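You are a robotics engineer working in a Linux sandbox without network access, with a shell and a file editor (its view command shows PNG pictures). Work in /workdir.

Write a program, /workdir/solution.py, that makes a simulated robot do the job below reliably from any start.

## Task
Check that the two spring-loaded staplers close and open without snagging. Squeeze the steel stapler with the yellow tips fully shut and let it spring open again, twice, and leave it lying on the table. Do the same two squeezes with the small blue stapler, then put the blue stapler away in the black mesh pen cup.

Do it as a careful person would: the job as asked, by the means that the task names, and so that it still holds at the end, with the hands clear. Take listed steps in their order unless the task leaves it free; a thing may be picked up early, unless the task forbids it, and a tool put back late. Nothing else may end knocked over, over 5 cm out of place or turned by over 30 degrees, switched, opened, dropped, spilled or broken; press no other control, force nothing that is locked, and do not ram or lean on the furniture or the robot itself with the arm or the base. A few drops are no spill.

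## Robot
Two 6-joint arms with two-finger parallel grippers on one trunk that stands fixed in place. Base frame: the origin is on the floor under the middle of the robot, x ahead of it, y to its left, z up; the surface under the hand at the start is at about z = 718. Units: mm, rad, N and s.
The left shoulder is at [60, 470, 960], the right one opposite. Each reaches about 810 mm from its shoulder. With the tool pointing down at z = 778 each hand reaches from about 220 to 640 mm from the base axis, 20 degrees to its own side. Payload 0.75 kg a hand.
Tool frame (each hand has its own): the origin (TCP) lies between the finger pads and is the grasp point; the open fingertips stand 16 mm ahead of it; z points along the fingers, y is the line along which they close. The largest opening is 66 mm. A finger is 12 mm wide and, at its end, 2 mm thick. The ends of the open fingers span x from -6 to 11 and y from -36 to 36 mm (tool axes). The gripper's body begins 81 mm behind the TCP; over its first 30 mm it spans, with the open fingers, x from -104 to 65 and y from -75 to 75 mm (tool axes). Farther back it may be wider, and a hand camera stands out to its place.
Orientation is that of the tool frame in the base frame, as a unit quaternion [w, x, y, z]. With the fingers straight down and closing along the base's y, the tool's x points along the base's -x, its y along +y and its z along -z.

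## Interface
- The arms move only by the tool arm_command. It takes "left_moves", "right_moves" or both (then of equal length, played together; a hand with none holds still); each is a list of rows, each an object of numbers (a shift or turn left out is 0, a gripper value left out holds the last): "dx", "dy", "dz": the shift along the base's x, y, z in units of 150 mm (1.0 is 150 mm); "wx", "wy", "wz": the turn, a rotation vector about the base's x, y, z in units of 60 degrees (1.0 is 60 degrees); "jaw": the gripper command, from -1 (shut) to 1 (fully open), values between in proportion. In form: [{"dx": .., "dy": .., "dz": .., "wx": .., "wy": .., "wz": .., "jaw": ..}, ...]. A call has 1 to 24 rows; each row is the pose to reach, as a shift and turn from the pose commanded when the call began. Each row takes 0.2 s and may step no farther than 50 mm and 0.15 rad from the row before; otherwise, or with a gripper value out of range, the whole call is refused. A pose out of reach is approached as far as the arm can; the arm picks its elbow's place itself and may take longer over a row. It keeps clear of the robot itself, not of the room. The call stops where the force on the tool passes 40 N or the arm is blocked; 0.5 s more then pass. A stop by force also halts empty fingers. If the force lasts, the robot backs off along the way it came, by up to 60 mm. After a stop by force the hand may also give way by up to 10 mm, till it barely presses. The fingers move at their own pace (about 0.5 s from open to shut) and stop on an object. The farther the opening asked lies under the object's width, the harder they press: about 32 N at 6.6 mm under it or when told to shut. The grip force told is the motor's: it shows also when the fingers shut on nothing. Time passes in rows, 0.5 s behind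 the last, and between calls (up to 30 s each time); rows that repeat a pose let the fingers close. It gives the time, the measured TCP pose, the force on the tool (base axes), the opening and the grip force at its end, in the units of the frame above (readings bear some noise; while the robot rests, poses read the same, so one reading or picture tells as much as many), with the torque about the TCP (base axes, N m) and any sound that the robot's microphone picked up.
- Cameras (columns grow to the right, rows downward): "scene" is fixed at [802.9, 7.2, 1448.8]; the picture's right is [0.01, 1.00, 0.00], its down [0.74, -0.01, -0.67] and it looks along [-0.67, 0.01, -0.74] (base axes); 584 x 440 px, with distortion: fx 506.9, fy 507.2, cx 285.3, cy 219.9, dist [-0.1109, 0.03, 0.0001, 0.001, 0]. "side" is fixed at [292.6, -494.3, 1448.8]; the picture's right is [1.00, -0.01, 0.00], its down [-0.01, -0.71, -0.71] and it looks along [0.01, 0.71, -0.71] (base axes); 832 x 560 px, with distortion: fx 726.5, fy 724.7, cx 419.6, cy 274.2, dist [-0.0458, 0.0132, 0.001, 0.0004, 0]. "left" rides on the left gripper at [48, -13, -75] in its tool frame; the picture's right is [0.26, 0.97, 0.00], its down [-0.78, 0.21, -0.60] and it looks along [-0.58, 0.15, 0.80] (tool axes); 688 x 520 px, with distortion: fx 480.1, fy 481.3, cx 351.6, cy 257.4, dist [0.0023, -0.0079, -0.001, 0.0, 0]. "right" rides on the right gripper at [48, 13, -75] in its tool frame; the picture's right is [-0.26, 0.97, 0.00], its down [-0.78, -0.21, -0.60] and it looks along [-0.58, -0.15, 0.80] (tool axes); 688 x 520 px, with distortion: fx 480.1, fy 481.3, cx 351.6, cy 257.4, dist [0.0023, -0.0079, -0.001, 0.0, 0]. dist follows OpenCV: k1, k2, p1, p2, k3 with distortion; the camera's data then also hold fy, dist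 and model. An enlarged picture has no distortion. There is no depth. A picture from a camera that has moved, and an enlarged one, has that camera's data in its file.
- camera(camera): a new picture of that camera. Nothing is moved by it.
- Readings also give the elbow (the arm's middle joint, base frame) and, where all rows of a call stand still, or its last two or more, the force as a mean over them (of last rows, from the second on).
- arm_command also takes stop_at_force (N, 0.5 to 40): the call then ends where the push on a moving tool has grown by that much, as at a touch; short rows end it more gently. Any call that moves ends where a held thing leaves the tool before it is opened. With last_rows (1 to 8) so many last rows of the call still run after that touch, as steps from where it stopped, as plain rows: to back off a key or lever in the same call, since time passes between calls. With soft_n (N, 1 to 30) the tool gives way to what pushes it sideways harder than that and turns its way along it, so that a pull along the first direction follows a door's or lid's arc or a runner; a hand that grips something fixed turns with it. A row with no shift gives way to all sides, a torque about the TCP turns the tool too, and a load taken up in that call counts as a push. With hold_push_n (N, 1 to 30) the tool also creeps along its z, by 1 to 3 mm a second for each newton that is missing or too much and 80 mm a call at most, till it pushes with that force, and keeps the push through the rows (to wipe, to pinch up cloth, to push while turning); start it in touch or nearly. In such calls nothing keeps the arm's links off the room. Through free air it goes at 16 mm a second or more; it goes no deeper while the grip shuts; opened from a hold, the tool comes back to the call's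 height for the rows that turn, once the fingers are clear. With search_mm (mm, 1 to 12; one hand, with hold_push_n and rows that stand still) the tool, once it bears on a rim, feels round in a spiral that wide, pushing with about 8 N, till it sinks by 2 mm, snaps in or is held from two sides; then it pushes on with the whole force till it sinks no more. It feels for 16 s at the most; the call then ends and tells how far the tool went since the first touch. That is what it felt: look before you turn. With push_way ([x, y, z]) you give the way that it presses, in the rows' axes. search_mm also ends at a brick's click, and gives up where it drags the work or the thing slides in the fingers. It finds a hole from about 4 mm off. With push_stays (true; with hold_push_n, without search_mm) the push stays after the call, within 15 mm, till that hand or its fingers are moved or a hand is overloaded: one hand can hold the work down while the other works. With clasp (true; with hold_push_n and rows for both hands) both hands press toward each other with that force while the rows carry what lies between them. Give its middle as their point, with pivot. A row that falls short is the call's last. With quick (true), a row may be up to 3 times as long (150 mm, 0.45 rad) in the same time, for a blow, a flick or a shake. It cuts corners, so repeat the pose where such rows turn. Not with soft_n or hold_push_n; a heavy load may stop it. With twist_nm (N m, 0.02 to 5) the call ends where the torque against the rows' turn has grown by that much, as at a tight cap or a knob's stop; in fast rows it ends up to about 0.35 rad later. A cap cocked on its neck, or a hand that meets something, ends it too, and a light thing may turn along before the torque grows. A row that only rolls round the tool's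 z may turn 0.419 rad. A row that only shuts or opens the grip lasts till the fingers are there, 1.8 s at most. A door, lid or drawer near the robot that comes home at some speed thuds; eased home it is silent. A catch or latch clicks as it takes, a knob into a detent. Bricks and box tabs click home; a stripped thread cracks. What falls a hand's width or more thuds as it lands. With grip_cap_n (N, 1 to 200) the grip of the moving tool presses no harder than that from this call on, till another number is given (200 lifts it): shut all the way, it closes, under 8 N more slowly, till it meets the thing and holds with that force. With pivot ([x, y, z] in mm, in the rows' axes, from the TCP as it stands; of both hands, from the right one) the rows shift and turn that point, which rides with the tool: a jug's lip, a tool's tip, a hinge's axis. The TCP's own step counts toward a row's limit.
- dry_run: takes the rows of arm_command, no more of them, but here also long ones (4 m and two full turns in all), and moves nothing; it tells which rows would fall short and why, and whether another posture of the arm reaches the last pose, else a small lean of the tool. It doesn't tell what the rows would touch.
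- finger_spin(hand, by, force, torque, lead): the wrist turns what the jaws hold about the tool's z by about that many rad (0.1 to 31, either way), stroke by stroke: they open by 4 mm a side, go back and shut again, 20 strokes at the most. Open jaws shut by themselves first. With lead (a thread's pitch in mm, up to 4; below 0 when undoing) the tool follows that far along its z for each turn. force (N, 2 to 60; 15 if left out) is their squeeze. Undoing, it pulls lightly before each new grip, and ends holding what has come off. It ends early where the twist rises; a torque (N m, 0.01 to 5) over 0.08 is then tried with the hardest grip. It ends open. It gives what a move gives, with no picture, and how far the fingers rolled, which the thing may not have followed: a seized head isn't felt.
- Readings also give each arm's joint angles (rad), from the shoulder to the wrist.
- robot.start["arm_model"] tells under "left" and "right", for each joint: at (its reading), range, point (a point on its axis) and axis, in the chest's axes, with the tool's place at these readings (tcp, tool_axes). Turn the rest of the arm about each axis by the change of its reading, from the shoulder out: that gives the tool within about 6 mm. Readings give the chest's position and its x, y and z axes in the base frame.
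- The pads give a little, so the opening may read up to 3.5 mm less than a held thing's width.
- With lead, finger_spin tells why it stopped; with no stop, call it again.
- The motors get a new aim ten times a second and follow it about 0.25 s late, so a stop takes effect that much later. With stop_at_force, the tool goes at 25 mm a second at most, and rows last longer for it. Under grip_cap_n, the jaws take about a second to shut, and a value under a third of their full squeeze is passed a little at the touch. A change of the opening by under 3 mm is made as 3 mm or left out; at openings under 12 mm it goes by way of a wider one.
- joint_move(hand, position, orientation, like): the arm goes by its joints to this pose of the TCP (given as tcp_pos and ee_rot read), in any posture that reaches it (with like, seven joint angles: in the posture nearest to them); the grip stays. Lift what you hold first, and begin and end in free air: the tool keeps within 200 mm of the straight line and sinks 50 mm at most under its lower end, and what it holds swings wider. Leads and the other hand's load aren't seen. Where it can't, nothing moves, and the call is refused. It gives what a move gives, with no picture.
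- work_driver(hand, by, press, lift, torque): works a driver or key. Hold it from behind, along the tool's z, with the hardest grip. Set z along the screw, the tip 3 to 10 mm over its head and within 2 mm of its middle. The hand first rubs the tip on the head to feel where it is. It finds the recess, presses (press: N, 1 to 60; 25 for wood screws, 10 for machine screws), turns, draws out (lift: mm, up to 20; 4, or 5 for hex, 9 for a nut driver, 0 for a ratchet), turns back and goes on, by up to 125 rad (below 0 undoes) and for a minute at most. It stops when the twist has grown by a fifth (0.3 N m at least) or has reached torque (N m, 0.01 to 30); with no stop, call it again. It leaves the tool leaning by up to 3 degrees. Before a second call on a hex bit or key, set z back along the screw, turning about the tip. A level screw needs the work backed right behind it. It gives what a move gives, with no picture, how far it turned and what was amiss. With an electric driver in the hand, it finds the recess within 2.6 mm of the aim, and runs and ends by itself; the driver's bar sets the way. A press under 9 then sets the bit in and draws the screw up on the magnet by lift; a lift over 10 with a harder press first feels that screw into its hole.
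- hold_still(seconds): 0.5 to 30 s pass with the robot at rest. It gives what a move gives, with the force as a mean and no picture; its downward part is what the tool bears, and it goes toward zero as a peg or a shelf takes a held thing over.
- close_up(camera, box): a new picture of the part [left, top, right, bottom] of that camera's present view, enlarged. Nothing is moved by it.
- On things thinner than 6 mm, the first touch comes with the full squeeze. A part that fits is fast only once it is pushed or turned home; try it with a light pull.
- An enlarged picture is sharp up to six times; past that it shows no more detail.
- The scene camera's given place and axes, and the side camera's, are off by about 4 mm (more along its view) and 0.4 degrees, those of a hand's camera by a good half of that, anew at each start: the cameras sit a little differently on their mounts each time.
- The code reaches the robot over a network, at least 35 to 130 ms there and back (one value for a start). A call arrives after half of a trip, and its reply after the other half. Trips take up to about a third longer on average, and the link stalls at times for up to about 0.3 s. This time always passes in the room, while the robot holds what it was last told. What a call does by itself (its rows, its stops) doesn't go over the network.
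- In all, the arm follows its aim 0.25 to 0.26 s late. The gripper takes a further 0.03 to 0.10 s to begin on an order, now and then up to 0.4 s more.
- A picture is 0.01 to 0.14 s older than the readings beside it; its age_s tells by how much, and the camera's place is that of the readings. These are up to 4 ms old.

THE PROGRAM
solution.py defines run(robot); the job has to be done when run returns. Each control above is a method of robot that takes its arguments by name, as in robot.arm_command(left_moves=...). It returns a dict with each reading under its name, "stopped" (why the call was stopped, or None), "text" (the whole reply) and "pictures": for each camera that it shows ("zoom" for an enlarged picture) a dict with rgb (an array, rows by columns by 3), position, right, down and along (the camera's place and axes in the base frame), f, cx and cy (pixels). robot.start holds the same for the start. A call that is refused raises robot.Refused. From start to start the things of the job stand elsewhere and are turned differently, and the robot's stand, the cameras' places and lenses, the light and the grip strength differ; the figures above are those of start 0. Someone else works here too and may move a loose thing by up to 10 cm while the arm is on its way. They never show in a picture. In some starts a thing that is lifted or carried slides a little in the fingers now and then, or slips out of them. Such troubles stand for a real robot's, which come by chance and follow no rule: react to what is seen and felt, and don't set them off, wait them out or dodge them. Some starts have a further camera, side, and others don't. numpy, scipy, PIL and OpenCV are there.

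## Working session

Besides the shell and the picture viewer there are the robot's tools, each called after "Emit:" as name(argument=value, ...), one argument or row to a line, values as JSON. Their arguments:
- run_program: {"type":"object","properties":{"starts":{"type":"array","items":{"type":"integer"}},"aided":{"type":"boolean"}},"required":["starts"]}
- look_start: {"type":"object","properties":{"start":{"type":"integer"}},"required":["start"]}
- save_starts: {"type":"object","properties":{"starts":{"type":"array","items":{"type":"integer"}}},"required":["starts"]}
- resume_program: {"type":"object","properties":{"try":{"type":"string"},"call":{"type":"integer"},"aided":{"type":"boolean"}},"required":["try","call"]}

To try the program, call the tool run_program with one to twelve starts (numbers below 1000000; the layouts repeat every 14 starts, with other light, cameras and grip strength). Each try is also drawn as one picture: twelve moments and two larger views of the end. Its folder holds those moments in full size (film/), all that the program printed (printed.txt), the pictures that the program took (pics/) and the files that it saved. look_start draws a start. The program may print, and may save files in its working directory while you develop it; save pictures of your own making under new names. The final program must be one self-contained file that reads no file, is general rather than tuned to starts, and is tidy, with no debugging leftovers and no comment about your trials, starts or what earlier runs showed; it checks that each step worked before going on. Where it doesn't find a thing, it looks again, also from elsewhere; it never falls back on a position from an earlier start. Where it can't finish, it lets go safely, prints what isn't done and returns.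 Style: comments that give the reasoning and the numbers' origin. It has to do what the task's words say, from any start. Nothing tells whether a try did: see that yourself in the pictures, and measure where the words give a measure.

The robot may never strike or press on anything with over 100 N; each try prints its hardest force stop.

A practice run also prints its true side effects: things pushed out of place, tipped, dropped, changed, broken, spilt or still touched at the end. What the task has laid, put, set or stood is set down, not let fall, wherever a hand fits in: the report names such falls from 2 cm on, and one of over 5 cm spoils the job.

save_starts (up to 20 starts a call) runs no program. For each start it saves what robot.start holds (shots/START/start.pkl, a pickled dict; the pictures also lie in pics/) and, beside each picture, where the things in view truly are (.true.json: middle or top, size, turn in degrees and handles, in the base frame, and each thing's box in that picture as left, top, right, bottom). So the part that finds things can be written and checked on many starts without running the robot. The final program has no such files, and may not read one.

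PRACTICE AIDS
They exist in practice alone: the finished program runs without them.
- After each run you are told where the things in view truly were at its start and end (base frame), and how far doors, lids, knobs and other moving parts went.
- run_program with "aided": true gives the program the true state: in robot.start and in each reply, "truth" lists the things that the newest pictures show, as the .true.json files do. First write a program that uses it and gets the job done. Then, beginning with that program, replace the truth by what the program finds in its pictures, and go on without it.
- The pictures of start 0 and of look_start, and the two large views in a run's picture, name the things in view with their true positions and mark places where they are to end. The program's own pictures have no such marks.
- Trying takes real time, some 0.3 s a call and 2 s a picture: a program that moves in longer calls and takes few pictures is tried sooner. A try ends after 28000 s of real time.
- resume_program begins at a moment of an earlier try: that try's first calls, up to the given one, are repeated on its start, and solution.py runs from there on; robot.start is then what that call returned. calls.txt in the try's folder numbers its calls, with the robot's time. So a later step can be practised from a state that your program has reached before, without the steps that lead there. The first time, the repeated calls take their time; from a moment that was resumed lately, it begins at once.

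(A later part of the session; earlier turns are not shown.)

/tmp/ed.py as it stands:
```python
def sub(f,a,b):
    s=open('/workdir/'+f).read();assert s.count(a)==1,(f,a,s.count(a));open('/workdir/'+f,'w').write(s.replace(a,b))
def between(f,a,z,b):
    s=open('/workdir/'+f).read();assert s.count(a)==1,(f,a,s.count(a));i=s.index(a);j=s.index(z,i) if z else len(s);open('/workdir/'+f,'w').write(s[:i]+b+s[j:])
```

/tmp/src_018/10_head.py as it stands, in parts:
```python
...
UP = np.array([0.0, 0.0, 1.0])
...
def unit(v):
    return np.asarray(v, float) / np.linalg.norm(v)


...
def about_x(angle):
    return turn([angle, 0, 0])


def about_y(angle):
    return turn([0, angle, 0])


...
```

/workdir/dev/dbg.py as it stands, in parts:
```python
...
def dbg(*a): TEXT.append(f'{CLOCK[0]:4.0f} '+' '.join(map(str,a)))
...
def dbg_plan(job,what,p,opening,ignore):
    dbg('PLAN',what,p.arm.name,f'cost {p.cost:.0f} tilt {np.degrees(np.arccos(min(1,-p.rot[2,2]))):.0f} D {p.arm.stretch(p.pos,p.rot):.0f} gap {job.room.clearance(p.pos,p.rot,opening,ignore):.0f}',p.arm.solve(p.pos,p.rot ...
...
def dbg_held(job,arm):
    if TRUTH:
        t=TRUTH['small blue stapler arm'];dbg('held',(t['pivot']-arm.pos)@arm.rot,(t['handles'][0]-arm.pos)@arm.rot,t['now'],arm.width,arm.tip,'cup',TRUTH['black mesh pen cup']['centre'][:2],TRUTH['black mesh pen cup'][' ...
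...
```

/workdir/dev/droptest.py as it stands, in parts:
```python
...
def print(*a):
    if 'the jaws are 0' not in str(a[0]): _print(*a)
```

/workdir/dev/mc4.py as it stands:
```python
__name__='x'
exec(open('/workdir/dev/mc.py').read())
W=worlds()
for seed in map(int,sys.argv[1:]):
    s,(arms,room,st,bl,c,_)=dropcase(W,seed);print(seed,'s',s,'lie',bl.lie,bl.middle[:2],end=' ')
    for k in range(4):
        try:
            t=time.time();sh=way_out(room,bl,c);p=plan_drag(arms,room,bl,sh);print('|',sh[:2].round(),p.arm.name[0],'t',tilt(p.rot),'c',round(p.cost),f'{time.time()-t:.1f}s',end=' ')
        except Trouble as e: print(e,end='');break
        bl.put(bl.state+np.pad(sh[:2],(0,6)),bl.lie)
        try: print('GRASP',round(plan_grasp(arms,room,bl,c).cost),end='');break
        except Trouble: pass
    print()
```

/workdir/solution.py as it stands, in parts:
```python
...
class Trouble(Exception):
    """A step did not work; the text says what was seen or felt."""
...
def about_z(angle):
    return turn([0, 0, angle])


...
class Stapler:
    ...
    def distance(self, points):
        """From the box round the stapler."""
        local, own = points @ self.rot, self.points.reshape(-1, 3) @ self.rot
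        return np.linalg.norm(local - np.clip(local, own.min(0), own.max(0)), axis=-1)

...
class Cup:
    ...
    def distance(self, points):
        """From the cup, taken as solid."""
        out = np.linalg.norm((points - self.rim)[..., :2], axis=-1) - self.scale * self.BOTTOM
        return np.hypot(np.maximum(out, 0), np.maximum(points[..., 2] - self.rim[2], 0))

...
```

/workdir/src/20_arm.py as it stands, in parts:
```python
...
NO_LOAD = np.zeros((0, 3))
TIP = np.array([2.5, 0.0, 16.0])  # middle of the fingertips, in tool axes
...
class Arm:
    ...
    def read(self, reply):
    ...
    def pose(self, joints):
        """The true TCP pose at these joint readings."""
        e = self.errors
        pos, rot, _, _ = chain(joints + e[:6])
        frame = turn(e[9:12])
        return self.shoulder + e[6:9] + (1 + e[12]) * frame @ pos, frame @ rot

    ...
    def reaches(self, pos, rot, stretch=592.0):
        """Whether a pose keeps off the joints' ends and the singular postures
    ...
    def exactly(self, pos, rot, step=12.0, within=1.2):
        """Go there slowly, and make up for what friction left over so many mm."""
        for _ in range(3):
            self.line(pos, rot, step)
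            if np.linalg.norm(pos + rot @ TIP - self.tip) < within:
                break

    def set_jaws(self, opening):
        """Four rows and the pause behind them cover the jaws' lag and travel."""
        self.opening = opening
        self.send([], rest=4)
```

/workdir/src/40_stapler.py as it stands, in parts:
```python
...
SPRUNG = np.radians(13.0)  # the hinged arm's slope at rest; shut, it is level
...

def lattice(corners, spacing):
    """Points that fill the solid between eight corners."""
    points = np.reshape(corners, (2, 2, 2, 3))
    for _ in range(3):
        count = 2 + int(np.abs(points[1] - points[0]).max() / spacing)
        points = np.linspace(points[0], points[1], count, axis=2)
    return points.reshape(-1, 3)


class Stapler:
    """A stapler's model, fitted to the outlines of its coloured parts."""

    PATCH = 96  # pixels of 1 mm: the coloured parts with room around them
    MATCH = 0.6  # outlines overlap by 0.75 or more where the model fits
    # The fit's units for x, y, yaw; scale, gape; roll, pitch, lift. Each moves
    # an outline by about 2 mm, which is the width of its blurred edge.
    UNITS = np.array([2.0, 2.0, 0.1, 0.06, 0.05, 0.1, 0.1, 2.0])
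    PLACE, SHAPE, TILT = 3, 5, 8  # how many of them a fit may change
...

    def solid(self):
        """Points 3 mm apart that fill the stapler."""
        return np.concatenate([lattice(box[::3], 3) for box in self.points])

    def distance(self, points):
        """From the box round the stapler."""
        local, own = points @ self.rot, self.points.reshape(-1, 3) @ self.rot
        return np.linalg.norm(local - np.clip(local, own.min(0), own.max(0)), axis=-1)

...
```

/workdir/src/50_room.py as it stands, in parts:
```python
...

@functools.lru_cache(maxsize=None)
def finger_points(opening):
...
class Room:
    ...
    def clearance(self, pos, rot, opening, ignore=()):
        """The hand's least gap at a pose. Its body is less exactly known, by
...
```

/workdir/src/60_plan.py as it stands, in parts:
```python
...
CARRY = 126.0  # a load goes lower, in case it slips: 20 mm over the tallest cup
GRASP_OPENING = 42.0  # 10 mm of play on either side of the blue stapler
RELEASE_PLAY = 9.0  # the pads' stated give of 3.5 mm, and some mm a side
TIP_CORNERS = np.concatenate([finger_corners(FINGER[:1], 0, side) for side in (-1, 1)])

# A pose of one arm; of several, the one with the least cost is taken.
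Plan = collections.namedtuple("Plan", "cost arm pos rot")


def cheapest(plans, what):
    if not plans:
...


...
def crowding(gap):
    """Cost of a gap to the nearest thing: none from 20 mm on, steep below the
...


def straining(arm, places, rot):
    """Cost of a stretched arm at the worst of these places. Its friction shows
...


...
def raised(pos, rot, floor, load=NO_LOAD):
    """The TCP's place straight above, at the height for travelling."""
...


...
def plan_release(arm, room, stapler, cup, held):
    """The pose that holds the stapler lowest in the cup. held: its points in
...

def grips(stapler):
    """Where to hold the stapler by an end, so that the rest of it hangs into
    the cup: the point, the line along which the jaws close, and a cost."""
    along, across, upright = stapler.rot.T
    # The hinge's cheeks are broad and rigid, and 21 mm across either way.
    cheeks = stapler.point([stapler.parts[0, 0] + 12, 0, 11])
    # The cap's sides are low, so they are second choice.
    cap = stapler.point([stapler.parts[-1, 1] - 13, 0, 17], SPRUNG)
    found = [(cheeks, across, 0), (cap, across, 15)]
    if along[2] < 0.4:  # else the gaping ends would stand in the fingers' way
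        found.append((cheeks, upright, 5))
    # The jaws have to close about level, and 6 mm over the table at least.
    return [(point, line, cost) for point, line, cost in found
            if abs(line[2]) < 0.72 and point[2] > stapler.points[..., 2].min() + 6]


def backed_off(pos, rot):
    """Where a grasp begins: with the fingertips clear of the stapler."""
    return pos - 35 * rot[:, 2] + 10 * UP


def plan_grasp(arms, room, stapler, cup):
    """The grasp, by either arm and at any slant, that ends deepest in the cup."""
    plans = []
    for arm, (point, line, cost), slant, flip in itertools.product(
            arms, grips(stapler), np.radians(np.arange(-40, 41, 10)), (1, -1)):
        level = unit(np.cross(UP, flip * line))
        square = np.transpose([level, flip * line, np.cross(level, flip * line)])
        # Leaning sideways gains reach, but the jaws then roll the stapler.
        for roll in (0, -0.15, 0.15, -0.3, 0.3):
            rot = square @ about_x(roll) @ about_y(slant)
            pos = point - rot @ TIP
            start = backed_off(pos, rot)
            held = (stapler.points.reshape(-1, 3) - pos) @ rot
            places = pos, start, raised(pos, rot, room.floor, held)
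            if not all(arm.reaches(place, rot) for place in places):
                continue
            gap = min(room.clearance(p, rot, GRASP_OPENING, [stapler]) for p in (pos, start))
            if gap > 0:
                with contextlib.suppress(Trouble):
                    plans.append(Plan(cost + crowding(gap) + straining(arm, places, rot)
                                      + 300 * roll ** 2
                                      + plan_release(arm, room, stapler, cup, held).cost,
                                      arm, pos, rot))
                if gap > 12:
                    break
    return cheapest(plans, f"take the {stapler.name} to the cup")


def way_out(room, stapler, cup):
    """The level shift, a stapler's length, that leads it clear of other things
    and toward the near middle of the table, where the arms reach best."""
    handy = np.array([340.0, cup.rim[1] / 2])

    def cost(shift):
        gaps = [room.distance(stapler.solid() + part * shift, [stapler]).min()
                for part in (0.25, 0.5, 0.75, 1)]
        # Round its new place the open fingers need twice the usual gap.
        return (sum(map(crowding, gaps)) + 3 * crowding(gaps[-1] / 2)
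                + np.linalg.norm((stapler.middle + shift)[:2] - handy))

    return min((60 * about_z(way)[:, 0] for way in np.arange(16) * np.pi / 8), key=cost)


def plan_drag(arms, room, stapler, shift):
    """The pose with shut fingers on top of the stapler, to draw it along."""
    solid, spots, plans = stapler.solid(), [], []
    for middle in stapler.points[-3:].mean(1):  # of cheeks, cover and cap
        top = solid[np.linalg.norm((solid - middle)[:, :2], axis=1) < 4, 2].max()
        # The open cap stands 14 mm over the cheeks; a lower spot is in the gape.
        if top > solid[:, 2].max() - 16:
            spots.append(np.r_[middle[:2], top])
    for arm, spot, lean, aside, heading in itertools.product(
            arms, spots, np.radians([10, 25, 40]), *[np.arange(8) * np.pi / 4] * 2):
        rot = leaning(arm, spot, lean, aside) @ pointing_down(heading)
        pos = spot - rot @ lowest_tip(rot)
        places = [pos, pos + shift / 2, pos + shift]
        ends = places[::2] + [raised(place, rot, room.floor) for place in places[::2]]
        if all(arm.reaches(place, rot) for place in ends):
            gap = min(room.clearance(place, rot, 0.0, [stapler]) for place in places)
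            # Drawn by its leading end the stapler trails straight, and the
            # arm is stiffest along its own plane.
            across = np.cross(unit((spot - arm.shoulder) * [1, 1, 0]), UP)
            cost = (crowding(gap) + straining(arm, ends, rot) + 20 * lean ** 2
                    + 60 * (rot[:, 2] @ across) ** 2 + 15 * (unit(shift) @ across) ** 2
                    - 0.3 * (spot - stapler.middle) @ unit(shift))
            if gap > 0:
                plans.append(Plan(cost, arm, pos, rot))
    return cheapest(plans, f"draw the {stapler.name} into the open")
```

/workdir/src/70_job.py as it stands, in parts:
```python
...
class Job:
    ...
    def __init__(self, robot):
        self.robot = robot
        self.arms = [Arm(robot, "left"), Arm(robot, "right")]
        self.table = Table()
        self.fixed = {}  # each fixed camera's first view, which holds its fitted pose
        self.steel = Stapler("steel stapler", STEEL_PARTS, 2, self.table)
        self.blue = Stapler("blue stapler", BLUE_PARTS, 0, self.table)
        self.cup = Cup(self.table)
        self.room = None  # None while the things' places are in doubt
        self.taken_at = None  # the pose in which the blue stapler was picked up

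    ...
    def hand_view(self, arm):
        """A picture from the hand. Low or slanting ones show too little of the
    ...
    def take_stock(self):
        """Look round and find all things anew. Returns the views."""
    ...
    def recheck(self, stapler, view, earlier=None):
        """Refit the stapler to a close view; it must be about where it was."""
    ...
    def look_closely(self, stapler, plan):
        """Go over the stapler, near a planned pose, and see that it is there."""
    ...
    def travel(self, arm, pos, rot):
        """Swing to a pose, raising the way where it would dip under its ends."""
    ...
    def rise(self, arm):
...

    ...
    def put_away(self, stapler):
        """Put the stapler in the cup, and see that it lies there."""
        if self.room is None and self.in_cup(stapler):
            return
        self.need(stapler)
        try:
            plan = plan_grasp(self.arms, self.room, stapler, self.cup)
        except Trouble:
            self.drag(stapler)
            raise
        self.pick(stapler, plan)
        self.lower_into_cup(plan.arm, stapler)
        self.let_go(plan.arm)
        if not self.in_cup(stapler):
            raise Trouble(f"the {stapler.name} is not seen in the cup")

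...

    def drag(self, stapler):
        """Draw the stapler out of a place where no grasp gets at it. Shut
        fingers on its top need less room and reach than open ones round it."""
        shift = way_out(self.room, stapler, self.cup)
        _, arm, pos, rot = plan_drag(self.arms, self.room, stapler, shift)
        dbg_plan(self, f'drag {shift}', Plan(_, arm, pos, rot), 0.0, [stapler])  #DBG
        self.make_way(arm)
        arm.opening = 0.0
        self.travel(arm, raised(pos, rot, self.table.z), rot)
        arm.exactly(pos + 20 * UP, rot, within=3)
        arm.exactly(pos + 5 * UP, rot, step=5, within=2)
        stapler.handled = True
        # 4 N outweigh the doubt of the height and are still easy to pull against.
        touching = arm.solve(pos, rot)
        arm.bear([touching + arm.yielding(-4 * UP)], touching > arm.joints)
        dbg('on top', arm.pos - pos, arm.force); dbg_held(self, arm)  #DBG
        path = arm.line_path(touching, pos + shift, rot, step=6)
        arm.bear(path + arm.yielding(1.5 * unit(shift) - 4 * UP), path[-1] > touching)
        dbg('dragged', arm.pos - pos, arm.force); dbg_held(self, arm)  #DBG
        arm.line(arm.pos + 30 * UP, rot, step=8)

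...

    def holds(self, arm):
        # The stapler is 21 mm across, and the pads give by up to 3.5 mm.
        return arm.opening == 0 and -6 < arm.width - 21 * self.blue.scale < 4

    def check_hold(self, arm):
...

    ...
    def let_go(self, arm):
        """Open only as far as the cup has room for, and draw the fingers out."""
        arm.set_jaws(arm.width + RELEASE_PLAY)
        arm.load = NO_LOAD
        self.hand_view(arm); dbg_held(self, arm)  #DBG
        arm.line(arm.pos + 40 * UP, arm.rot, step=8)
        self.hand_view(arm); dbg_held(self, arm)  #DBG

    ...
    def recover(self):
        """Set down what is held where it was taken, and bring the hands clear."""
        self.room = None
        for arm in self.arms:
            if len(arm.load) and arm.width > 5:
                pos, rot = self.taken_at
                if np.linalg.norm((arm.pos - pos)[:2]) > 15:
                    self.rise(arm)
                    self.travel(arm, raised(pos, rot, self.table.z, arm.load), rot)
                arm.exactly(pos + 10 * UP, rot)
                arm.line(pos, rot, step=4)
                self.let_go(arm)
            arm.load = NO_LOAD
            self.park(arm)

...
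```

```bash
cd /workdir && for d in runs/028*; do echo == $d; grep -A1 'PLAN drag\|on top\|dragged' $d/log.txt | grep -v '^--\|follow' | sed 's/cup \[.*//' | cut -c1-150; done
```

```text
== runs/028_start11
  52 PLAN drag [42.4 42.4  0. ] right cost -3 tilt 10 D 458 gap 19 [0.  1.  1.8]
  79 on top [-0.6 -1.7 -3.6] [-5.4 -7.4  5.2]
  79 held [-76.7 -16.3  29.2] [-45.8 -49.8  13.2] -0.0 0.0 [ 260.3 -106.   734.1] 
  82 dragged [44.6 39.6 -5.1] [-10.3 -14.7   3.5]
  82 held [-74.  -76.7  37.8] [ -43.3 -110.3   21.3] -0.0 0.0 [305.7 -64.6 732.5] 
 216 PLAN drag [23.  55.4  0. ] right cost -2 tilt 10 D 379 gap 30 [0.1 0.5 2.5]
 238 on top [-0.1 -3.2 -1.2] [-6.4 -9.7  5.7]
 238 held [-6.4 13.9 27.2] [ 15.6 -29.1  26.1] -0.0 0.0 [ 292.1 -129.5  733.9] 
 240 dragged [23.  56.  -1.9] [ -6.9 -12.2   3.2]
 240 held [-64.1  -7.7  16.1] [-42.1 -50.7  15. ] -0.0 0.0 [315.3 -70.2 733.3] 
 381 PLAN drag [23.  55.4  0. ] right cost -3 tilt 10 D 433 gap 27 [0.  1.  2.6]
 399 on top [ 0.2  0.8 -0.7] [-7.7 -9.8  6.7]
 399 held [-15.4  40.5  26. ] [14.6  2.5 25.2] -0.0 0.0 [ 271.4 -136.7  734. ] 
 402 dragged [20.7 57.5 -0.9] [ -7.8 -14.1   3.5]
 402 held [-62.2  22.7  34.1] [-28.5 -12.5  32.6] -0.0 0.0 [291.9 -80.1 733.8] 
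== runs/028_start13
  54 PLAN drag [-55.4 -23.    0. ] right cost 7 tilt 25 D 552 gap 61 [-0.1  0.6  1.7]
  80 on top [-1.7 -0.   0. ] [-15.9 -19.7  10.8]
  80 held [-1.6 -8.4 20.6] [-8.4 35.2 20.3] -0.0 0.0 [467.3  28.7 735.8] 
  83 dragged [-66.  -26.9 -11.2] [13.6 17.  -9.3]
  83 held [-24.   43.1  28.8] [-32.3  86.6  27. ] -0.0 0.0 [402.7   1.6 724.4] 
 223 PLAN drag [-55.4 -23.    0. ] right cost 5 tilt 25 D 541 gap 58 [-0.1  0.6  1.7]
 240 on top [-1.4  0.2 -0.3] [ -8.4 -10.4  10.3]
 240 held [-1. -9. 20.] [-6.2 34.6 20. ] -0.0 0.0 [462.2  19.9 735.5] 
 243 dragged [-63.6 -22.7  -4.2] [12.4 17.1 -8.3]
 243 held [-24.5  41.3  36.4] [-30.7  85.4  35.6] -0.0 0.0 [399.7  -3.3 731.5] 
 383 PLAN drag [-23.  -55.4   0. ] right cost 2 tilt 25 D 544 gap 32 [-0.1  0.6  1.8]
 403 on top [ 0.6 -0.5 -0. ] [-11.3 -23.2  10.7]
 403 held [-6.5 -5.9 23.3] [11.7 30.6 41.4] -0.0 0.0 [399.8  68.3 733.8] 
 405 dragged [-24.6 -61.7  -5.2] [10.1 17.1 -9.4]
 405 held [13.4 24.1 31.9] [23.3 63.8 49.3] -0.0 0.0 [374.4   6.8 728.5] 
== runs/028_start2
  54 PLAN drag [ 0. 60.  0.] right cost 7 tilt 10 D 379 gap 20 [-0.1  0.5  2.4]
  80 on top [0.4 0.6 0.1] [ 3.8  3.3 10.2]
  80 held [-27.4 -42.8  27.5] [-6.7 -1.7 16.3] 0.3 0.0 [ 369.5 -191.9  751.6] 
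  83 dragged [-6.9 60.6 -4.8] [ -8.9 -10.8   4.4]
  83 held [-94.7 -33.7  21.4] [-71.3   7.   28.6] -0.0 0.0 [ 361.9 -132.   746.7] 
== runs/028_start7
  54 PLAN drag [23.  55.4  0. ] right cost 1 tilt 10 D 405 gap 21 [0.  0.9 1. ]
  78 on top [ 0.3  1.6 -0.5] [ -8.3 -11.    9. ]
  78 held [ 0.9  5.  24.4] [-34.2 -17.    5. ] -0.0 0.0 [ 252.3 -157.7  748.2] 
  81 dragged [24.3 57.6 -1.5] [ -7.5 -15.1   6. ]
  81 held [ 1.2 -0.4 24.2] [-23.5 -36.7   7.8] -0.0 0.0 [ 276.4 -101.5  747.1] 
 219 PLAN drag [42.4 42.4  0. ] right cost -2 tilt 10 D 390 gap 25 [ 0.2  0.8 -2.3]
 234 on top [-1.6 -2.5 -1.9] [-1.9 -4.9  6.5]
 234 held [-39.8 -83.2  29.5] [ -0.4 -61.   23.9] -0.0 0.0 [ 241.5 -159.4  744.7] 
 237 dragged [44.9 40.  -5.1] [-10.  -11.6   3.4]
 237 held [-86.6 -40.1  36.4] [-47.  -18.1  30.9] -0.0 0.0 [ 288.2 -116.7  741.5] 
 377 PLAN drag [55.4 23.   0. ] right cost 1 tilt 10 D 442 gap 23 [ 0.2  1.  -2.2]
 395 on top [ 0.6 -0.3 -0.9] [ -6.  -10.8  10.8]
 395 held [-34.  -10.8  32.1] [11.6 -6.5 25.9] -0.0 0.0 [239.7 -95.9 745.6] 
 397 dragged [65.5 20.8 -5.8] [-11.3 -15.1   4.4]
 397 held [-98.5   1.2  37. ] [-52.9   8.4  31.1] -0.0 0.0 [304.9 -74.8 740.7] 
```

```bash
cd /workdir && cat > /tmp/e.py <<'E'
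exec(open('dev/ed.py').read())
f='src/60_plan.py'
sub(f,'''# A pose of one arm; of several, the one with the least cost is taken.
Plan = collections.namedtuple("Plan", "cost arm pos rot")
''','''# Where the blue stapler can be held. Per line: x and z of the point, the gape
# if it is on the hinged arm, the stapler's axis along which the jaws close,
# the width there, and a cost: the hinge's cheeks are broad and rigid, the
# sides of cap and tip are low. Held by one of the first three, the rest of the
# stapler hangs into the cup; the others only serve to shift it.
GRIPS = [(-18, 11, 0, 1, 21, 0), (-18, 11, 0, 2, 23, 5), (16.5, 17, SPRUNG, 1, 21, 15),
         (-24, 11, 0, 1, 21, 5), (-24, 11, 0, 2, 22, 5), (0, 13.5, 0, 2, 27, 0),
         (20, 16.5, 0, 2, 33, 5), (23, 17, SPRUNG, 1, 21, 20), (21, 5, 0, 1, 20, 20)]

# A pose of one arm; of several, the one with the least cost is taken. For a
# grasp, jaws are the openings to come with and to close to.
Plan = collections.namedtuple("Plan", "cost arm pos rot jaws", defaults=[None])
''')
between(f,'def grips(stapler):','def way_out(','''def backed_off(pos, rot):
    """Where a grasp begins: with the fingertips clear of the stapler."""
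    return pos - 35 * rot[:, 2] + 10 * UP


def grasps(arms, room, stapler, grips, play, rolls):
    """The grasps that have reach and room, by either arm and at any slant.
    The fingers come with so much play a side, and lean sideways by the rolls."""
    for x, z, gape, axis, width, cost in grips:
        point, line = stapler.point([x, 0, z], gape), stapler.rot[:, axis]
        # The jaws have to close about level and 6 mm over the table at least.
        # Where the gaping ends point up, they stand in the fingers' way.
        if (abs(line[2]) > 0.72 or point[2] < stapler.points[..., 2].min() + 6
                or axis == 2 and stapler.rot[2, 0] > 0.4 and x < 20):
            continue
        # 5 mm under the width is a firm hold that leaves the stapler open.
        jaws = round(width * stapler.scale + 2 * play), width * stapler.scale - 5
        for arm, slant, flip in itertools.product(
                arms, np.radians(np.arange(-40, 41, 10)), (1, -1)):
            level = unit(np.cross(UP, flip * line))
            square = np.transpose([level, flip * line, np.cross(level, flip * line)])
            for roll in rolls:
                rot = square @ about_x(roll) @ about_y(slant)
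                pos = point - rot @ TIP
                places = (pos, backed_off(pos, rot),
                          raised(pos, rot, room.floor, stapler.held_at(pos, rot)))
                if not all(arm.reaches(place, rot) for place in places):
                    continue
                gap = min(room.clearance(p, rot, jaws[0], [stapler]) for p in places[:2])
                if gap > 0:
                    # Leaning sideways gains reach, but the jaws then roll the stapler.
                    yield Plan(cost + crowding(gap) + straining(arm, places, rot)
                               + 300 * roll ** 2, arm, pos, rot, jaws)
                if gap > 12:
                    break


def plan_grasp(arms, room, stapler, cup):
    """The grasp that ends deepest in the cup, with the hardest grip."""
    plans = []
    for plan in grasps(arms, room, stapler, GRIPS[:3], 10, (0, -0.15, 0.15, -0.3, 0.3)):
        with contextlib.suppress(Trouble):
            held = stapler.held_at(plan.pos, plan.rot)
            cost = plan.cost + plan_release(plan.arm, room, stapler, cup, held).cost
            plans.append(plan._replace(cost=cost, jaws=(plan.jaws[0], 0.0)))
    return cheapest(plans, f"take the {stapler.name} to the cup")


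''')
between(f,'def plan_drag(','','''def plan_shift(arms, room, stapler, shift):
    """Any grasp that can move the stapler by the shift, tighter ones too."""
    plans = []
    for plan in grasps(arms, room, stapler, GRIPS, 6, (0, -0.25, 0.25, -0.45, 0.45)):
        cost, arm, pos, rot, jaws = plan
        places = [pos + shift / 2, pos + shift, raised(pos + shift, rot, room.floor)]
        gap = min(room.clearance(place, rot, jaws[0], [stapler]) for place in places)
        if gap > 0 and all(arm.reaches(place, rot) for place in places):
            plans.append(plan._replace(cost=cost + crowding(gap)))
    return cheapest(plans, f"get hold of the {stapler.name}")


''')
sub(f,'GRASP_OPENING = 42.0  # 10 mm of play on either side of the blue stapler\n','')
sub(f,'''stapler.solid() + part * shift''','''stapler.points.reshape(-1, 3) + part * shift''')
f='src/40_stapler.py'
between(f,'def lattice(','class Stapler','')
between(f,'    def solid(','    def distance','''    def held_at(self, pos, rot):
        """Its corners in the axes of a tool with this pose."""
        return (self.points.reshape(-1, 3) - pos) @ rot

''')
sub('src/50_room.py','@functools','''def lattice(corners, spacing):
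    """Points that fill the solid between eight corners."""
    points = np.reshape(corners, (2, 2, 2, 3))
    for _ in range(3):
        count = 2 + int(np.abs(points[1] - points[0]).max() / spacing)
        points = np.linspace(points[0], points[1], count, axis=2)
    return points.reshape(-1, 3)


@functools''')
f='src/70_job.py'
sub(f,'self.drag(stapler)','self.shift(stapler)')
between(f,'    def drag(','    def holds(','''    def grasp(self, stapler, plan):
        """Bring the fingers round the stapler, by a close look, and close them."""
        arm, rot = plan.arm, plan.rot
        dbg_plan(self, 'grasp', plan, plan.jaws[0], [stapler])  #DBG
        grip = (plan.pos + rot @ TIP - stapler.origin) @ stapler.rot

        def target():
            return stapler.origin + stapler.rot @ grip - rot @ TIP

        view = self.look_closely(stapler, plan)
        arm.opening = plan.jaws[0]
        self.travel(arm, raised(backed_off(target(), rot), rot, self.table.z), rot)
        arm.exactly(backed_off(target(), rot), rot)
        self.recheck(stapler, self.hand_view(arm), view)
        # The stop on the way shows the friction for this direction.
        arm.exactly(target() - 10 * rot[:, 2], rot, step=6)
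        arm.exactly(target(), rot, step=4, within=3)
        dbg('at grasp', grip, (arm.tip - target() - rot @ TIP) @ stapler.rot); dbg_held(self, arm)  #DBG
        self.resting = arm.pos, arm.rot
        arm.load = stapler.held_at(arm.pos, arm.rot)
        stapler.handled = True
        arm.set_jaws(plan.jaws[1])
        dbg_held(self, arm)  #DBG

    def shift(self, stapler):
        """Move the stapler, just over the table, out of an awkward place."""
        shift = way_out(self.room, stapler, self.cup)
        plan = plan_shift(self.arms, self.room, stapler, shift)
        dbg('SHIFT', shift, plan.jaws)  #DBG
        self.grasp(stapler, plan)
        pos, rot = self.resting
        plan.arm.exactly(pos + 10 * UP, rot, step=5, within=4)
        plan.arm.line(pos + 10 * UP + shift, rot, step=8)
        self.resting = pos + shift, rot
        self.set_down(plan.arm)

    def set_down(self, arm):
        pos, rot = self.resting
        if np.linalg.norm((arm.pos - pos)[:2]) > 25:
            self.rise(arm)
            self.travel(arm, raised(pos, rot, self.table.z, arm.load), rot)
        arm.exactly(pos + 8 * UP, rot, within=4)
        arm.line(pos, rot, step=4)
        self.let_go(arm)

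    def pick(self, stapler, plan):
        arm = plan.arm
        self.grasp(stapler, plan)
        self.check_hold(arm)
        arm.line(arm.pos + 25 * UP, plan.rot, step=8)
        self.hand_view(arm); dbg_held(self, arm)  #DBG
        self.check_hold(arm)
        self.rise(arm)

''')
between(f,'''                pos, rot = self.taken_at''','''            arm.load = NO_LOAD
            self.park''','''                self.set_down(arm)
''')
sub(f,"self.taken_at = None  # the pose in which the blue stapler was picked up","self.resting = None  # a pose in which the held stapler lies on the table")
E
cp -r src /tmp/src_before_pinch; python3 /tmp/e.py && sed -i 's/plan_drag/plan_shift/' dev/mc4.py && sed -i "s/'c',round(p.cost)/'c',round(p.cost),p.jaws[0]/" dev/mc4.py; export OMP_NUM_THREADS=1 OPENBLAS_NUM_THREADS=1; python3 dev/mc4.py 9 26 44 51 57 58 64 74 81 96 98 99 112 115 125 132 138 149 180 183 186 198
```

```text
9 s 9 lie 3 [348.2  82.3] | [-23. -55.] l t 40 c 68 31 0.2s GRASP 47
26 s 9 lie 1 [362.8 155.5] | [-42. -42.] l t 33 c 63 43 0.3s GRASP 62
44 s 10 lie 0 [604.  -84.6] | [-60.   0.] r t 28 c 71 34 0.1s GRASP 92
51 s 0 lie 4 [403.1 -43. ] | [-55.  23.] r t 40 c 22 45 0.4s GRASP 62
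57 s 6 lie 2 [558.5   1.9] | [-60.   0.] l t 40 c 12 44 0.1s GRASP 160
58 s 7 lie 1 [ 200.8 -208.5] | [42. 42.] r t 40 c 11 47 0.3s GRASP 122
64 s 13 lie 4 [521.2 112.5] | [-42. -42.] l t 20 c 2 33 0.2s GRASP 118
74 s 6 lie 3 [498.7 -92.4] | [-42.  42.] r t 40 c 0 32 0.1s GRASP 110
81 s 13 lie 1 [472.8  75.1] | [-42. -42.] l t 20 c 1 39 0.1s GRASP 136
96 s 11 lie 2 [ 189.8 -114.6] no arm has the reach and the room to get hold of the blue
98 s 13 lie 4 [524.3  61.9] | [-55. -23.] l t 20 c 6 33 0.2s GRASP 167
99 s 16 lie 1 [ 367.8 -228.8] | [-23.  55.] r t 10 c 5 47 0.3s GRASP 80
112 s 10 lie 1 [523.6 -10.3] | [-60.   0.] l t 32 c 136 35 0.1s GRASP 73
115 s 13 lie 2 [550.8  31.2] | [-55. -23.] l t 32 c 68 39 0.1s GRASP 180
125 s 6 lie 3 [ 437.9 -141.5] | [-23.  55.] r t 40 c 0 32 0.2s GRASP 95
132 s 13 lie 0 [552.7  57. ] | [-55. -23.] l t 30 c 3 33 0.1s GRASP 136
138 s 2 lie 2 [ 336.8 -238.2] no arm has the reach and the room to get hold of the blue
149 s 13 lie 0 [541.9  12.4] | [-60.   0.] l t 40 c 23 33 0.1s GRASP 74
180 s 10 lie 2 [ 575.5 -138.9] | [-55.  23.] r t 32 c 81 35 0.1s GRASP 126
183 s 13 lie 4 [599.1  -9.6] | [-60.   0.] l t 40 c 37 33 0.1s | [-60.   0.] l t 40 c 4 33 0.2s GRASP 124
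186 s 19 lie 4 [184.5 -93.9] | [55. 23.] r t 40 c 19 47 0.6s GRASP 66
198 s 11 lie 2 [200.9 -98.8] | [55. 23.] r t 42 c 40 49 0.4s GRASP 107
```

```bash
cd /workdir && cat > /tmp/e.py <<'E'
exec(open('dev/ed.py').read())
f='src/60_plan.py'
between(f,'def way_out(','','''def plan_shift(arms, room, stapler, cup):
    """Any grasp, tight ones too, and a shift by the stapler's length that leads
    clear of other things and toward the table's middle, where both arms reach."""
    handy = np.array([340.0, cup.rim[1] / 2])

    def awkwardness(shift):
        gaps = [room.distance(stapler.points.reshape(-1, 3) + part * shift, [stapler]).min()
                for part in (0.25, 0.5, 0.75, 1)]
        # Round its new place the open fingers need twice the usual gap.
        return (sum(map(crowding, gaps)) + 3 * crowding(gaps[-1] / 2)
                + np.linalg.norm((stapler.middle + shift)[:2] - handy))

    shifts = sorted((60 * about_z(way)[:, 0] for way in np.arange(16) * np.pi / 8),
                    key=awkwardness)
    plans = sorted(grasps(arms, room, stapler, GRIPS, 6, (0, -0.25, 0.25, -0.45, 0.45)),
                   key=lambda plan: plan.cost)
    for shift, plan in itertools.product(shifts[:5], plans):
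        _, arm, pos, rot, jaws = plan
        places = [pos + shift / 2, pos + shift, raised(pos + shift, rot, room.floor)]
        if all(arm.reaches(place, rot) and room.clearance(place, rot, jaws[0], [stapler]) > 5
               for place in places):
            return plan, shift
    raise Trouble(f"no arm has the reach and the room to get hold of the {stapler.name}")


''')
f='src/70_job.py'
sub(f,'''        shift = way_out(self.room, stapler, self.cup)
        plan = plan_shift(self.arms, self.room, stapler, shift)
''','''        plan, shift = plan_shift(self.arms, self.room, stapler, self.cup)
''')
E
python3 /tmp/e.py && sed -i 's/sh=way_out(room,bl,c);p=plan_shift(arms,room,bl,sh)/p,sh=plan_shift(arms,room,bl,c)/' dev/mc4.py; export OMP_NUM_THREADS=1 OPENBLAS_NUM_THREADS=1; python3 dev/mc4.py 9 26 44 51 57 58 96 99 112 115 138 180 183 186 198
cat > dev/dragtest.py <<'E'

def _jr(self):
    global GRIPS
    rng=np.random.default_rng();b=self.blue;ALL=list(GRIPS)
    self.take_stock()
    for k in range(4):
        try:
            if k in (1,3):
                plan=plan_grasp(self.arms,self.room,b,self.cup);arm=plan.arm;self.pick(b,plan)
                arm.line(arm.pos-50*UP,arm.rot);arm.set_jaws(arm.width+rng.uniform(3,6));arm.set_jaws(40.);arm.load=NO_LOAD;self.recover();self.take_stock()
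            m,lie=b.middle,b.lie
            for g in rng.permutation(np.arange(3,9)):
                GRIPS=[ALL[g]]
                try: p,sh=plan_shift(self.arms,self.room,b,self.cup);break
                except Trouble: pass
            self.shift(b);GRIPS=ALL
            self.recover();self.take_stock();print('grip',g,'lie',lie,b.lie,'want',sh[:2],'got',(b.middle-m)[:2])
        except Trouble as e: print('T',e);GRIPS=ALL;self.recover();self.take_stock()
Job.run=_jr
E
sh dev/build.sh && cat dev/dragtest.py >> solution.py
```

```text
9 s 9 lie 3 [348.2  82.3] | [-23. -55.] l t 40 c 61 31 0.2s GRASP 47
26 s 9 lie 1 [362.8 155.5] | [-55. -23.] l t 10 c 15 43 0.3s GRASP 52
44 s 10 lie 0 [604.  -84.6] | [-60.   0.] r t 28 c 70 34 0.1s GRASP 92
51 s 0 lie 4 [403.1 -43. ] | [-55.  23.] r t 40 c 22 45 0.4s GRASP 62
57 s 6 lie 2 [558.5   1.9] | [-60.   0.] l t 40 c 12 44 0.1s GRASP 160
58 s 7 lie 1 [ 200.8 -208.5] | [42. 42.] r t 40 c 11 47 0.3s GRASP 122
96 s 11 lie 2 [ 189.8 -114.6] no arm has the reach and the room to get hold of the blue
99 s 16 lie 1 [ 367.8 -228.8] | [-23.  55.] r t 10 c 5 47 0.2s GRASP 80
112 s 10 lie 1 [523.6 -10.3] | [-60.   0.] l t 32 c 127 35 0.1s GRASP 73
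115 s 13 lie 2 [550.8  31.2] | [-55. -23.] l t 32 c 68 39 0.1s GRASP 180
138 s 2 lie 2 [ 336.8 -238.2] | [ 23. -55.] r t 40 c 10 47 0.3s GRASP 75
180 s 10 lie 2 [ 575.5 -138.9] | [-55.  23.] r t 32 c 81 35 0.1s GRASP 126
183 s 13 lie 4 [599.1  -9.6] | [-60.   0.] l t 40 c 30 33 0.1s | [-60.   0.] l t 40 c 4 33 0.1s GRASP 124
186 s 19 lie 4 [184.5 -93.9] | [55. 23.] r t 40 c 19 47 0.5s GRASP 66
198 s 11 lie 2 [200.9 -98.8] | [55. 23.] r t 42 c 40 49 0.4s GRASP 107
```

Emit:
run_program(
  starts=[2,7,11,13],
  aided=true,
)

```text
start 2: the program ran to its end; ended at 571 s after 301 calls; force stops 0; side effects: purple bottle tipped; purple bottle was pushed out of place; picture: runs/029_start2/film.png
truly, at the start (base frame, mm): steel stapler arm middle [442.0, 63.0, 742.0], turned to -0.0 degrees (shut 0.0, open 13.0); small blue stapler arm middle [352.0, -209.0, 738.0], turned to -0.0 degrees (shut 0.0, open 13.0); small blue stapler middle [353.0, -209.0, 727.0], turned 26.0 degrees; black mesh pen cup middle [501.0, -122.0, 767.0], turned 100.0 degrees; small purple bottle cap middle [415.0, -242.0, 779.0], turned -97.0 degrees; steel stapler middle [442.0, 63.0, 727.0], turned -97.0 degrees; tiny off-white bottle cap middle [540.0, 35.0, 758.0], turned -97.0 degrees; small purple bottle middle [415.0, -242.0, 749.0], turned -97.0 degrees; tiny off-white bottle middle [540.0, 35.0, 739.0], turned -97.0 degrees; white fluted cup middle [560.0, 164.0, 753.0], turned -97.0 degrees
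truly, at the end (base frame, mm): steel stapler arm middle [442.0, 63.0, 742.0], turned to -0.0 degrees (shut 0.0, open 13.0); small blue stapler arm middle [453.0, -214.0, 724.0], turned to -0.0 degrees (shut 0.0, open 13.0); small blue stapler middle [451.0, -217.0, 735.0], turned 63.0 degrees; black mesh pen cup middle [501.0, -122.0, 767.0], turned 100.0 degrees; small purple bottle middle [391.0, -355.0, 729.0], turned -159.0 degrees; small purple bottle cap middle [402.0, -383.0, 729.0], turned -159.0 degrees; kettle base middle [555.0, -420.0, 729.0], turned -97.0 degrees; white fluted cup middle [560.0, 164.0, 753.0], turned -97.0 degrees; steel stapler middle [442.0, 63.0, 727.0], turned -97.0 degrees; teaspoon middle [443.0, -577.0, 723.0], turned -91.0 degrees; tiny off-white bottle cap middle [540.0, 35.0, 758.0], turned -97.0 degrees; tiny off-white bottle middle [540.0, 35.0, 739.0], turned -97.0 degrees
truly, parts that move: steel stapler arm turns from 0 (shut) to 13 (open) degrees: -0 at the start, -0 to -0 on the way, -0 at the end; small blue stapler arm turns from 0 (shut) to 13 (open) degrees: -0 at the start, -0 to 4.2 on the way, -0 at the end; kettle lid turns from 0 (shut) to 85 (open) degrees: -0 at the start, -0 to -0 on the way, -0 at the end; kettle switch turns from 0 (shut) to 12 (open) degrees: -0 at the start, -0 to -0 on the way, -0 at the end
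grip 3 lie 0 0 want [ 0. 60.] got [-0.3 60.5]
grip 6 lie 2 2 want [ 0. 60.] got [ 3.3 62.1]
grip 4 lie 2 2 want [ 0. 60.] got [-0.5 61.2]
grip 8 lie 3 3 want [-55.4  23. ] got [-57.6  22. ]

start 7: the program ran to its end; ended at 597 s after 294 calls; force stops 0; side effects: none; picture: runs/029_start7/film.png
truly, at the start (base frame, mm): steel stapler arm middle [382.0, 115.0, 750.0], turned to -0.0 degrees (shut 0.0, open 13.0); small blue stapler arm middle [275.0, -166.0, 746.0], turned to -0.0 degrees (shut 0.0, open 13.0); small blue stapler middle [275.0, -167.0, 734.0], turned -26.0 degrees; black mesh pen cup middle [595.0, -69.0, 774.0], turned 131.0 degrees; small purple bottle cap middle [445.0, -187.0, 795.0], turned -86.0 degrees; small purple bottle middle [445.0, -187.0, 761.0], turned -86.0 degrees; steel stapler middle [382.0, 115.0, 734.0], turned -86.0 degrees; tiny off-white bottle cap middle [516.0, 108.0, 772.0], turned -86.0 degrees; tiny off-white bottle middle [516.0, 108.0, 750.0], turned -86.0 degrees; white fluted cup middle [479.0, 236.0, 761.0], turned -86.0 degrees; kettle base middle [582.0, -339.0, 737.0], turned -86.0 degrees
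truly, at the end (base frame, mm): steel stapler arm middle [382.0, 115.0, 750.0], turned to -0.0 degrees (shut 0.0, open 13.0); small blue stapler arm middle [334.0, -26.0, 746.0], turned to -0.0 degrees (shut 0.0, open 13.0); small blue stapler middle [334.0, -26.0, 734.0], turned -5.0 degrees; black mesh pen cup middle [595.0, -69.0, 774.0], turned 131.0 degrees; small purple bottle cap middle [445.0, -187.0, 795.0], turned -86.0 degrees; white fluted cup middle [479.0, 236.0, 761.0], turned -86.0 degrees; small purple bottle middle [445.0, -187.0, 761.0], turned -86.0 degrees; steel stapler middle [382.0, 115.0, 734.0], turned -86.0 degrees; kettle base middle [582.0, -339.0, 737.0], turned -86.0 degrees; tiny off-white bottle cap middle [516.0, 108.0, 772.0], turned -86.0 degrees; teaspoon middle [501.0, -514.0, 731.0], turned -80.0 degrees; tiny off-white bottle middle [516.0, 108.0, 750.0], turned -86.0 degrees
truly, parts that move: steel stapler arm turns from 0 (shut) to 13 (open) degrees: -0 at the start, -0 to -0 on the way, -0 at the end; small blue stapler arm turns from 0 (shut) to 13 (open) degrees: -0 at the start, -0 to -0 on the way, -0 at the end; kettle lid turns from 0 (shut) to 85 (open) degrees: -0 at the start, -0 to -0 on the way, -0 at the end; kettle switch turns from 0 (shut) to 12 (open) degrees: -0 at the start, -0 to -0 on the way, -0 at the end
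T the blue stapler is not where it was seen before
grip 7 lie 0 0 want [ 0. 60.] got [-0.8 62.3]
grip 3 lie 0 0 want [23.  55.4] got [22.6 55.6]
grip 7 lie 0 0 want [ 0. 60.] got [-1.5 60.6]

start 11: the program ran to its end; ended at 600 s after 309 calls; force stops 0; side effects: none; picture: runs/029_start11/film.png
truly, at the start (base frame, mm): steel stapler arm middle [414.0, 119.0, 739.0], turned to -0.0 degrees (shut 0.0, open 13.0); small blue stapler arm middle [238.0, -105.0, 735.0], turned to -0.0 degrees (shut 0.0, open 13.0); small blue stapler middle [238.0, -105.0, 723.0], turned -169.0 degrees; black mesh pen cup middle [456.0, -17.0, 765.0], turned -92.0 degrees; steel stapler middle [414.0, 119.0, 723.0], turned -95.0 degrees; tiny off-white bottle cap middle [543.0, 92.0, 758.0], turned -95.0 degrees; tiny off-white bottle middle [543.0, 92.0, 737.0], turned -95.0 degrees; white fluted cup middle [529.0, 223.0, 749.0], turned -95.0 degrees; small purple bottle cap middle [427.0, -189.0, 780.0], turned -95.0 degrees; small purple bottle middle [427.0, -189.0, 748.0], turned -95.0 degrees
truly, at the end (base frame, mm): steel stapler arm middle [414.0, 119.0, 739.0], turned to -0.0 degrees (shut 0.0, open 13.0); small blue stapler arm middle [332.0, -6.0, 735.0], turned to -0.0 degrees (shut 0.0, open 13.0); small blue stapler middle [332.0, -6.0, 723.0], turned -171.0 degrees; black mesh pen cup middle [456.0, -17.0, 765.0], turned -92.0 degrees; small purple bottle cap middle [427.0, -189.0, 780.0], turned -95.0 degrees; small purple bottle middle [427.0, -189.0, 748.0], turned -95.0 degrees; white fluted cup middle [529.0, 223.0, 749.0], turned -95.0 degrees; kettle base middle [540.0, -360.0, 726.0], turned -95.0 degrees; steel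 stapler middle [414.0, 119.0, 723.0], turned -95.0 degrees; teaspoon middle [433.0, -521.0, 719.0], turned -89.0 degrees; tiny off-white bottle cap middle [543.0, 92.0, 758.0], turned -95.0 degrees; tiny off-white bottle middle [543.0, 92.0, 737.0], turned -95.0 degrees; sponge middle [473.0, -650.0, 728.0]
truly, parts that move: steel stapler arm turns from 0 (shut) to 13 (open) degrees: -0 at the start, -0 to -0 on the way, -0 at the end; small blue stapler arm turns from 0 (shut) to 13 (open) degrees: -0 at the start, -0 to -0 on the way, -0 at the end; kettle lid turns from 0 (shut) to 85 (open) degrees: -0 at the start, -0 to -0 on the way, -0 at the end
grip 3 lie 0 0 want [42.4 42.4] got [43.6 42.6]
grip 3 lie 0 0 want [42.4 42.4] got [44.2 45.4]
grip 3 lie 0 0 want [ 0. 60.] got [ 0.1 60. ]
grip 3 lie 0 0 want [ -0. -60.] got [  0.6 -62.4]

start 13: the program ran to its end; ended at 597 s after 306 calls; force stops 0; side effects: none; picture: runs/029_start13/film.png
truly, at the start (base frame, mm): steel stapler arm middle [401.0, 154.0, 738.0], turned to -0.0 degrees (shut 0.0, open 13.0); small blue stapler arm middle [486.0, 36.0, 735.0], turned to -0.0 degrees (shut 0.0, open 13.0); small blue stapler middle [486.0, 36.0, 724.0], turned 34.0 degrees; black mesh pen cup middle [641.0, -53.0, 762.0], turned 66.0 degrees; steel stapler middle [401.0, 154.0, 724.0], turned -90.0 degrees; small purple bottle cap middle [549.0, -152.0, 775.0], turned -90.0 degrees; white fluted cup middle [506.0, 268.0, 751.0], turned -90.0 degrees; small purple bottle middle [549.0, -152.0, 746.0], turned -90.0 degrees; tiny off-white bottle cap middle [639.0, 138.0, 755.0], turned -90.0 degrees; tiny off-white bottle middle [639.0, 138.0, 736.0], turned -90.0 degrees
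truly, at the end (base frame, mm): steel stapler arm middle [401.0, 154.0, 738.0], turned to -0.0 degrees (shut 0.0, open 13.0); small blue stapler arm middle [315.0, -8.0, 724.0], turned to -0.0 degrees (shut 0.0, open 13.0); small blue stapler middle [325.0, -10.0, 724.0], turned 77.0 degrees; black mesh pen cup middle [641.0, -53.0, 762.0], turned 66.0 degrees; white fluted cup middle [506.0, 268.0, 751.0], turned -90.0 degrees; steel stapler middle [401.0, 154.0, 724.0], turned -90.0 degrees; teaspoon middle [479.0, -482.0, 720.0], turned -84.0 degrees; small purple bottle cap middle [549.0, -152.0, 775.0], turned -90.0 degrees; kettle base middle [571.0, -312.0, 727.0], turned -90.0 degrees; small purple bottle middle [549.0, -152.0, 746.0], turned -90.0 degrees; sponge middle [531.0, -607.0, 730.0]; tiny off-white bottle cap middle [639.0, 138.0, 755.0], turned -90.0 degrees
truly, parts that move: steel stapler arm turns from 0 (shut) to 13 (open) degrees: -0 at the start, -0 to -0 on the way, -0 at the end; small blue stapler arm turns from 0 (shut) to 13 (open) degrees: -0 at the start, -0 to 4.1 on the way, -0 at the end
grip 7 lie 0 0 want [-55.4 -23. ] got [-55.5 -23. ]
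grip 6 lie 1 1 want [-55.4 -23. ] got [-53.9 -25.6]
grip 6 lie 1 1 want [-60.   0.] got [-57.9  -0.4]
grip 4 lie 2 2 want [ 42.4 -42.4] got [ 46.8 -41.1]
```

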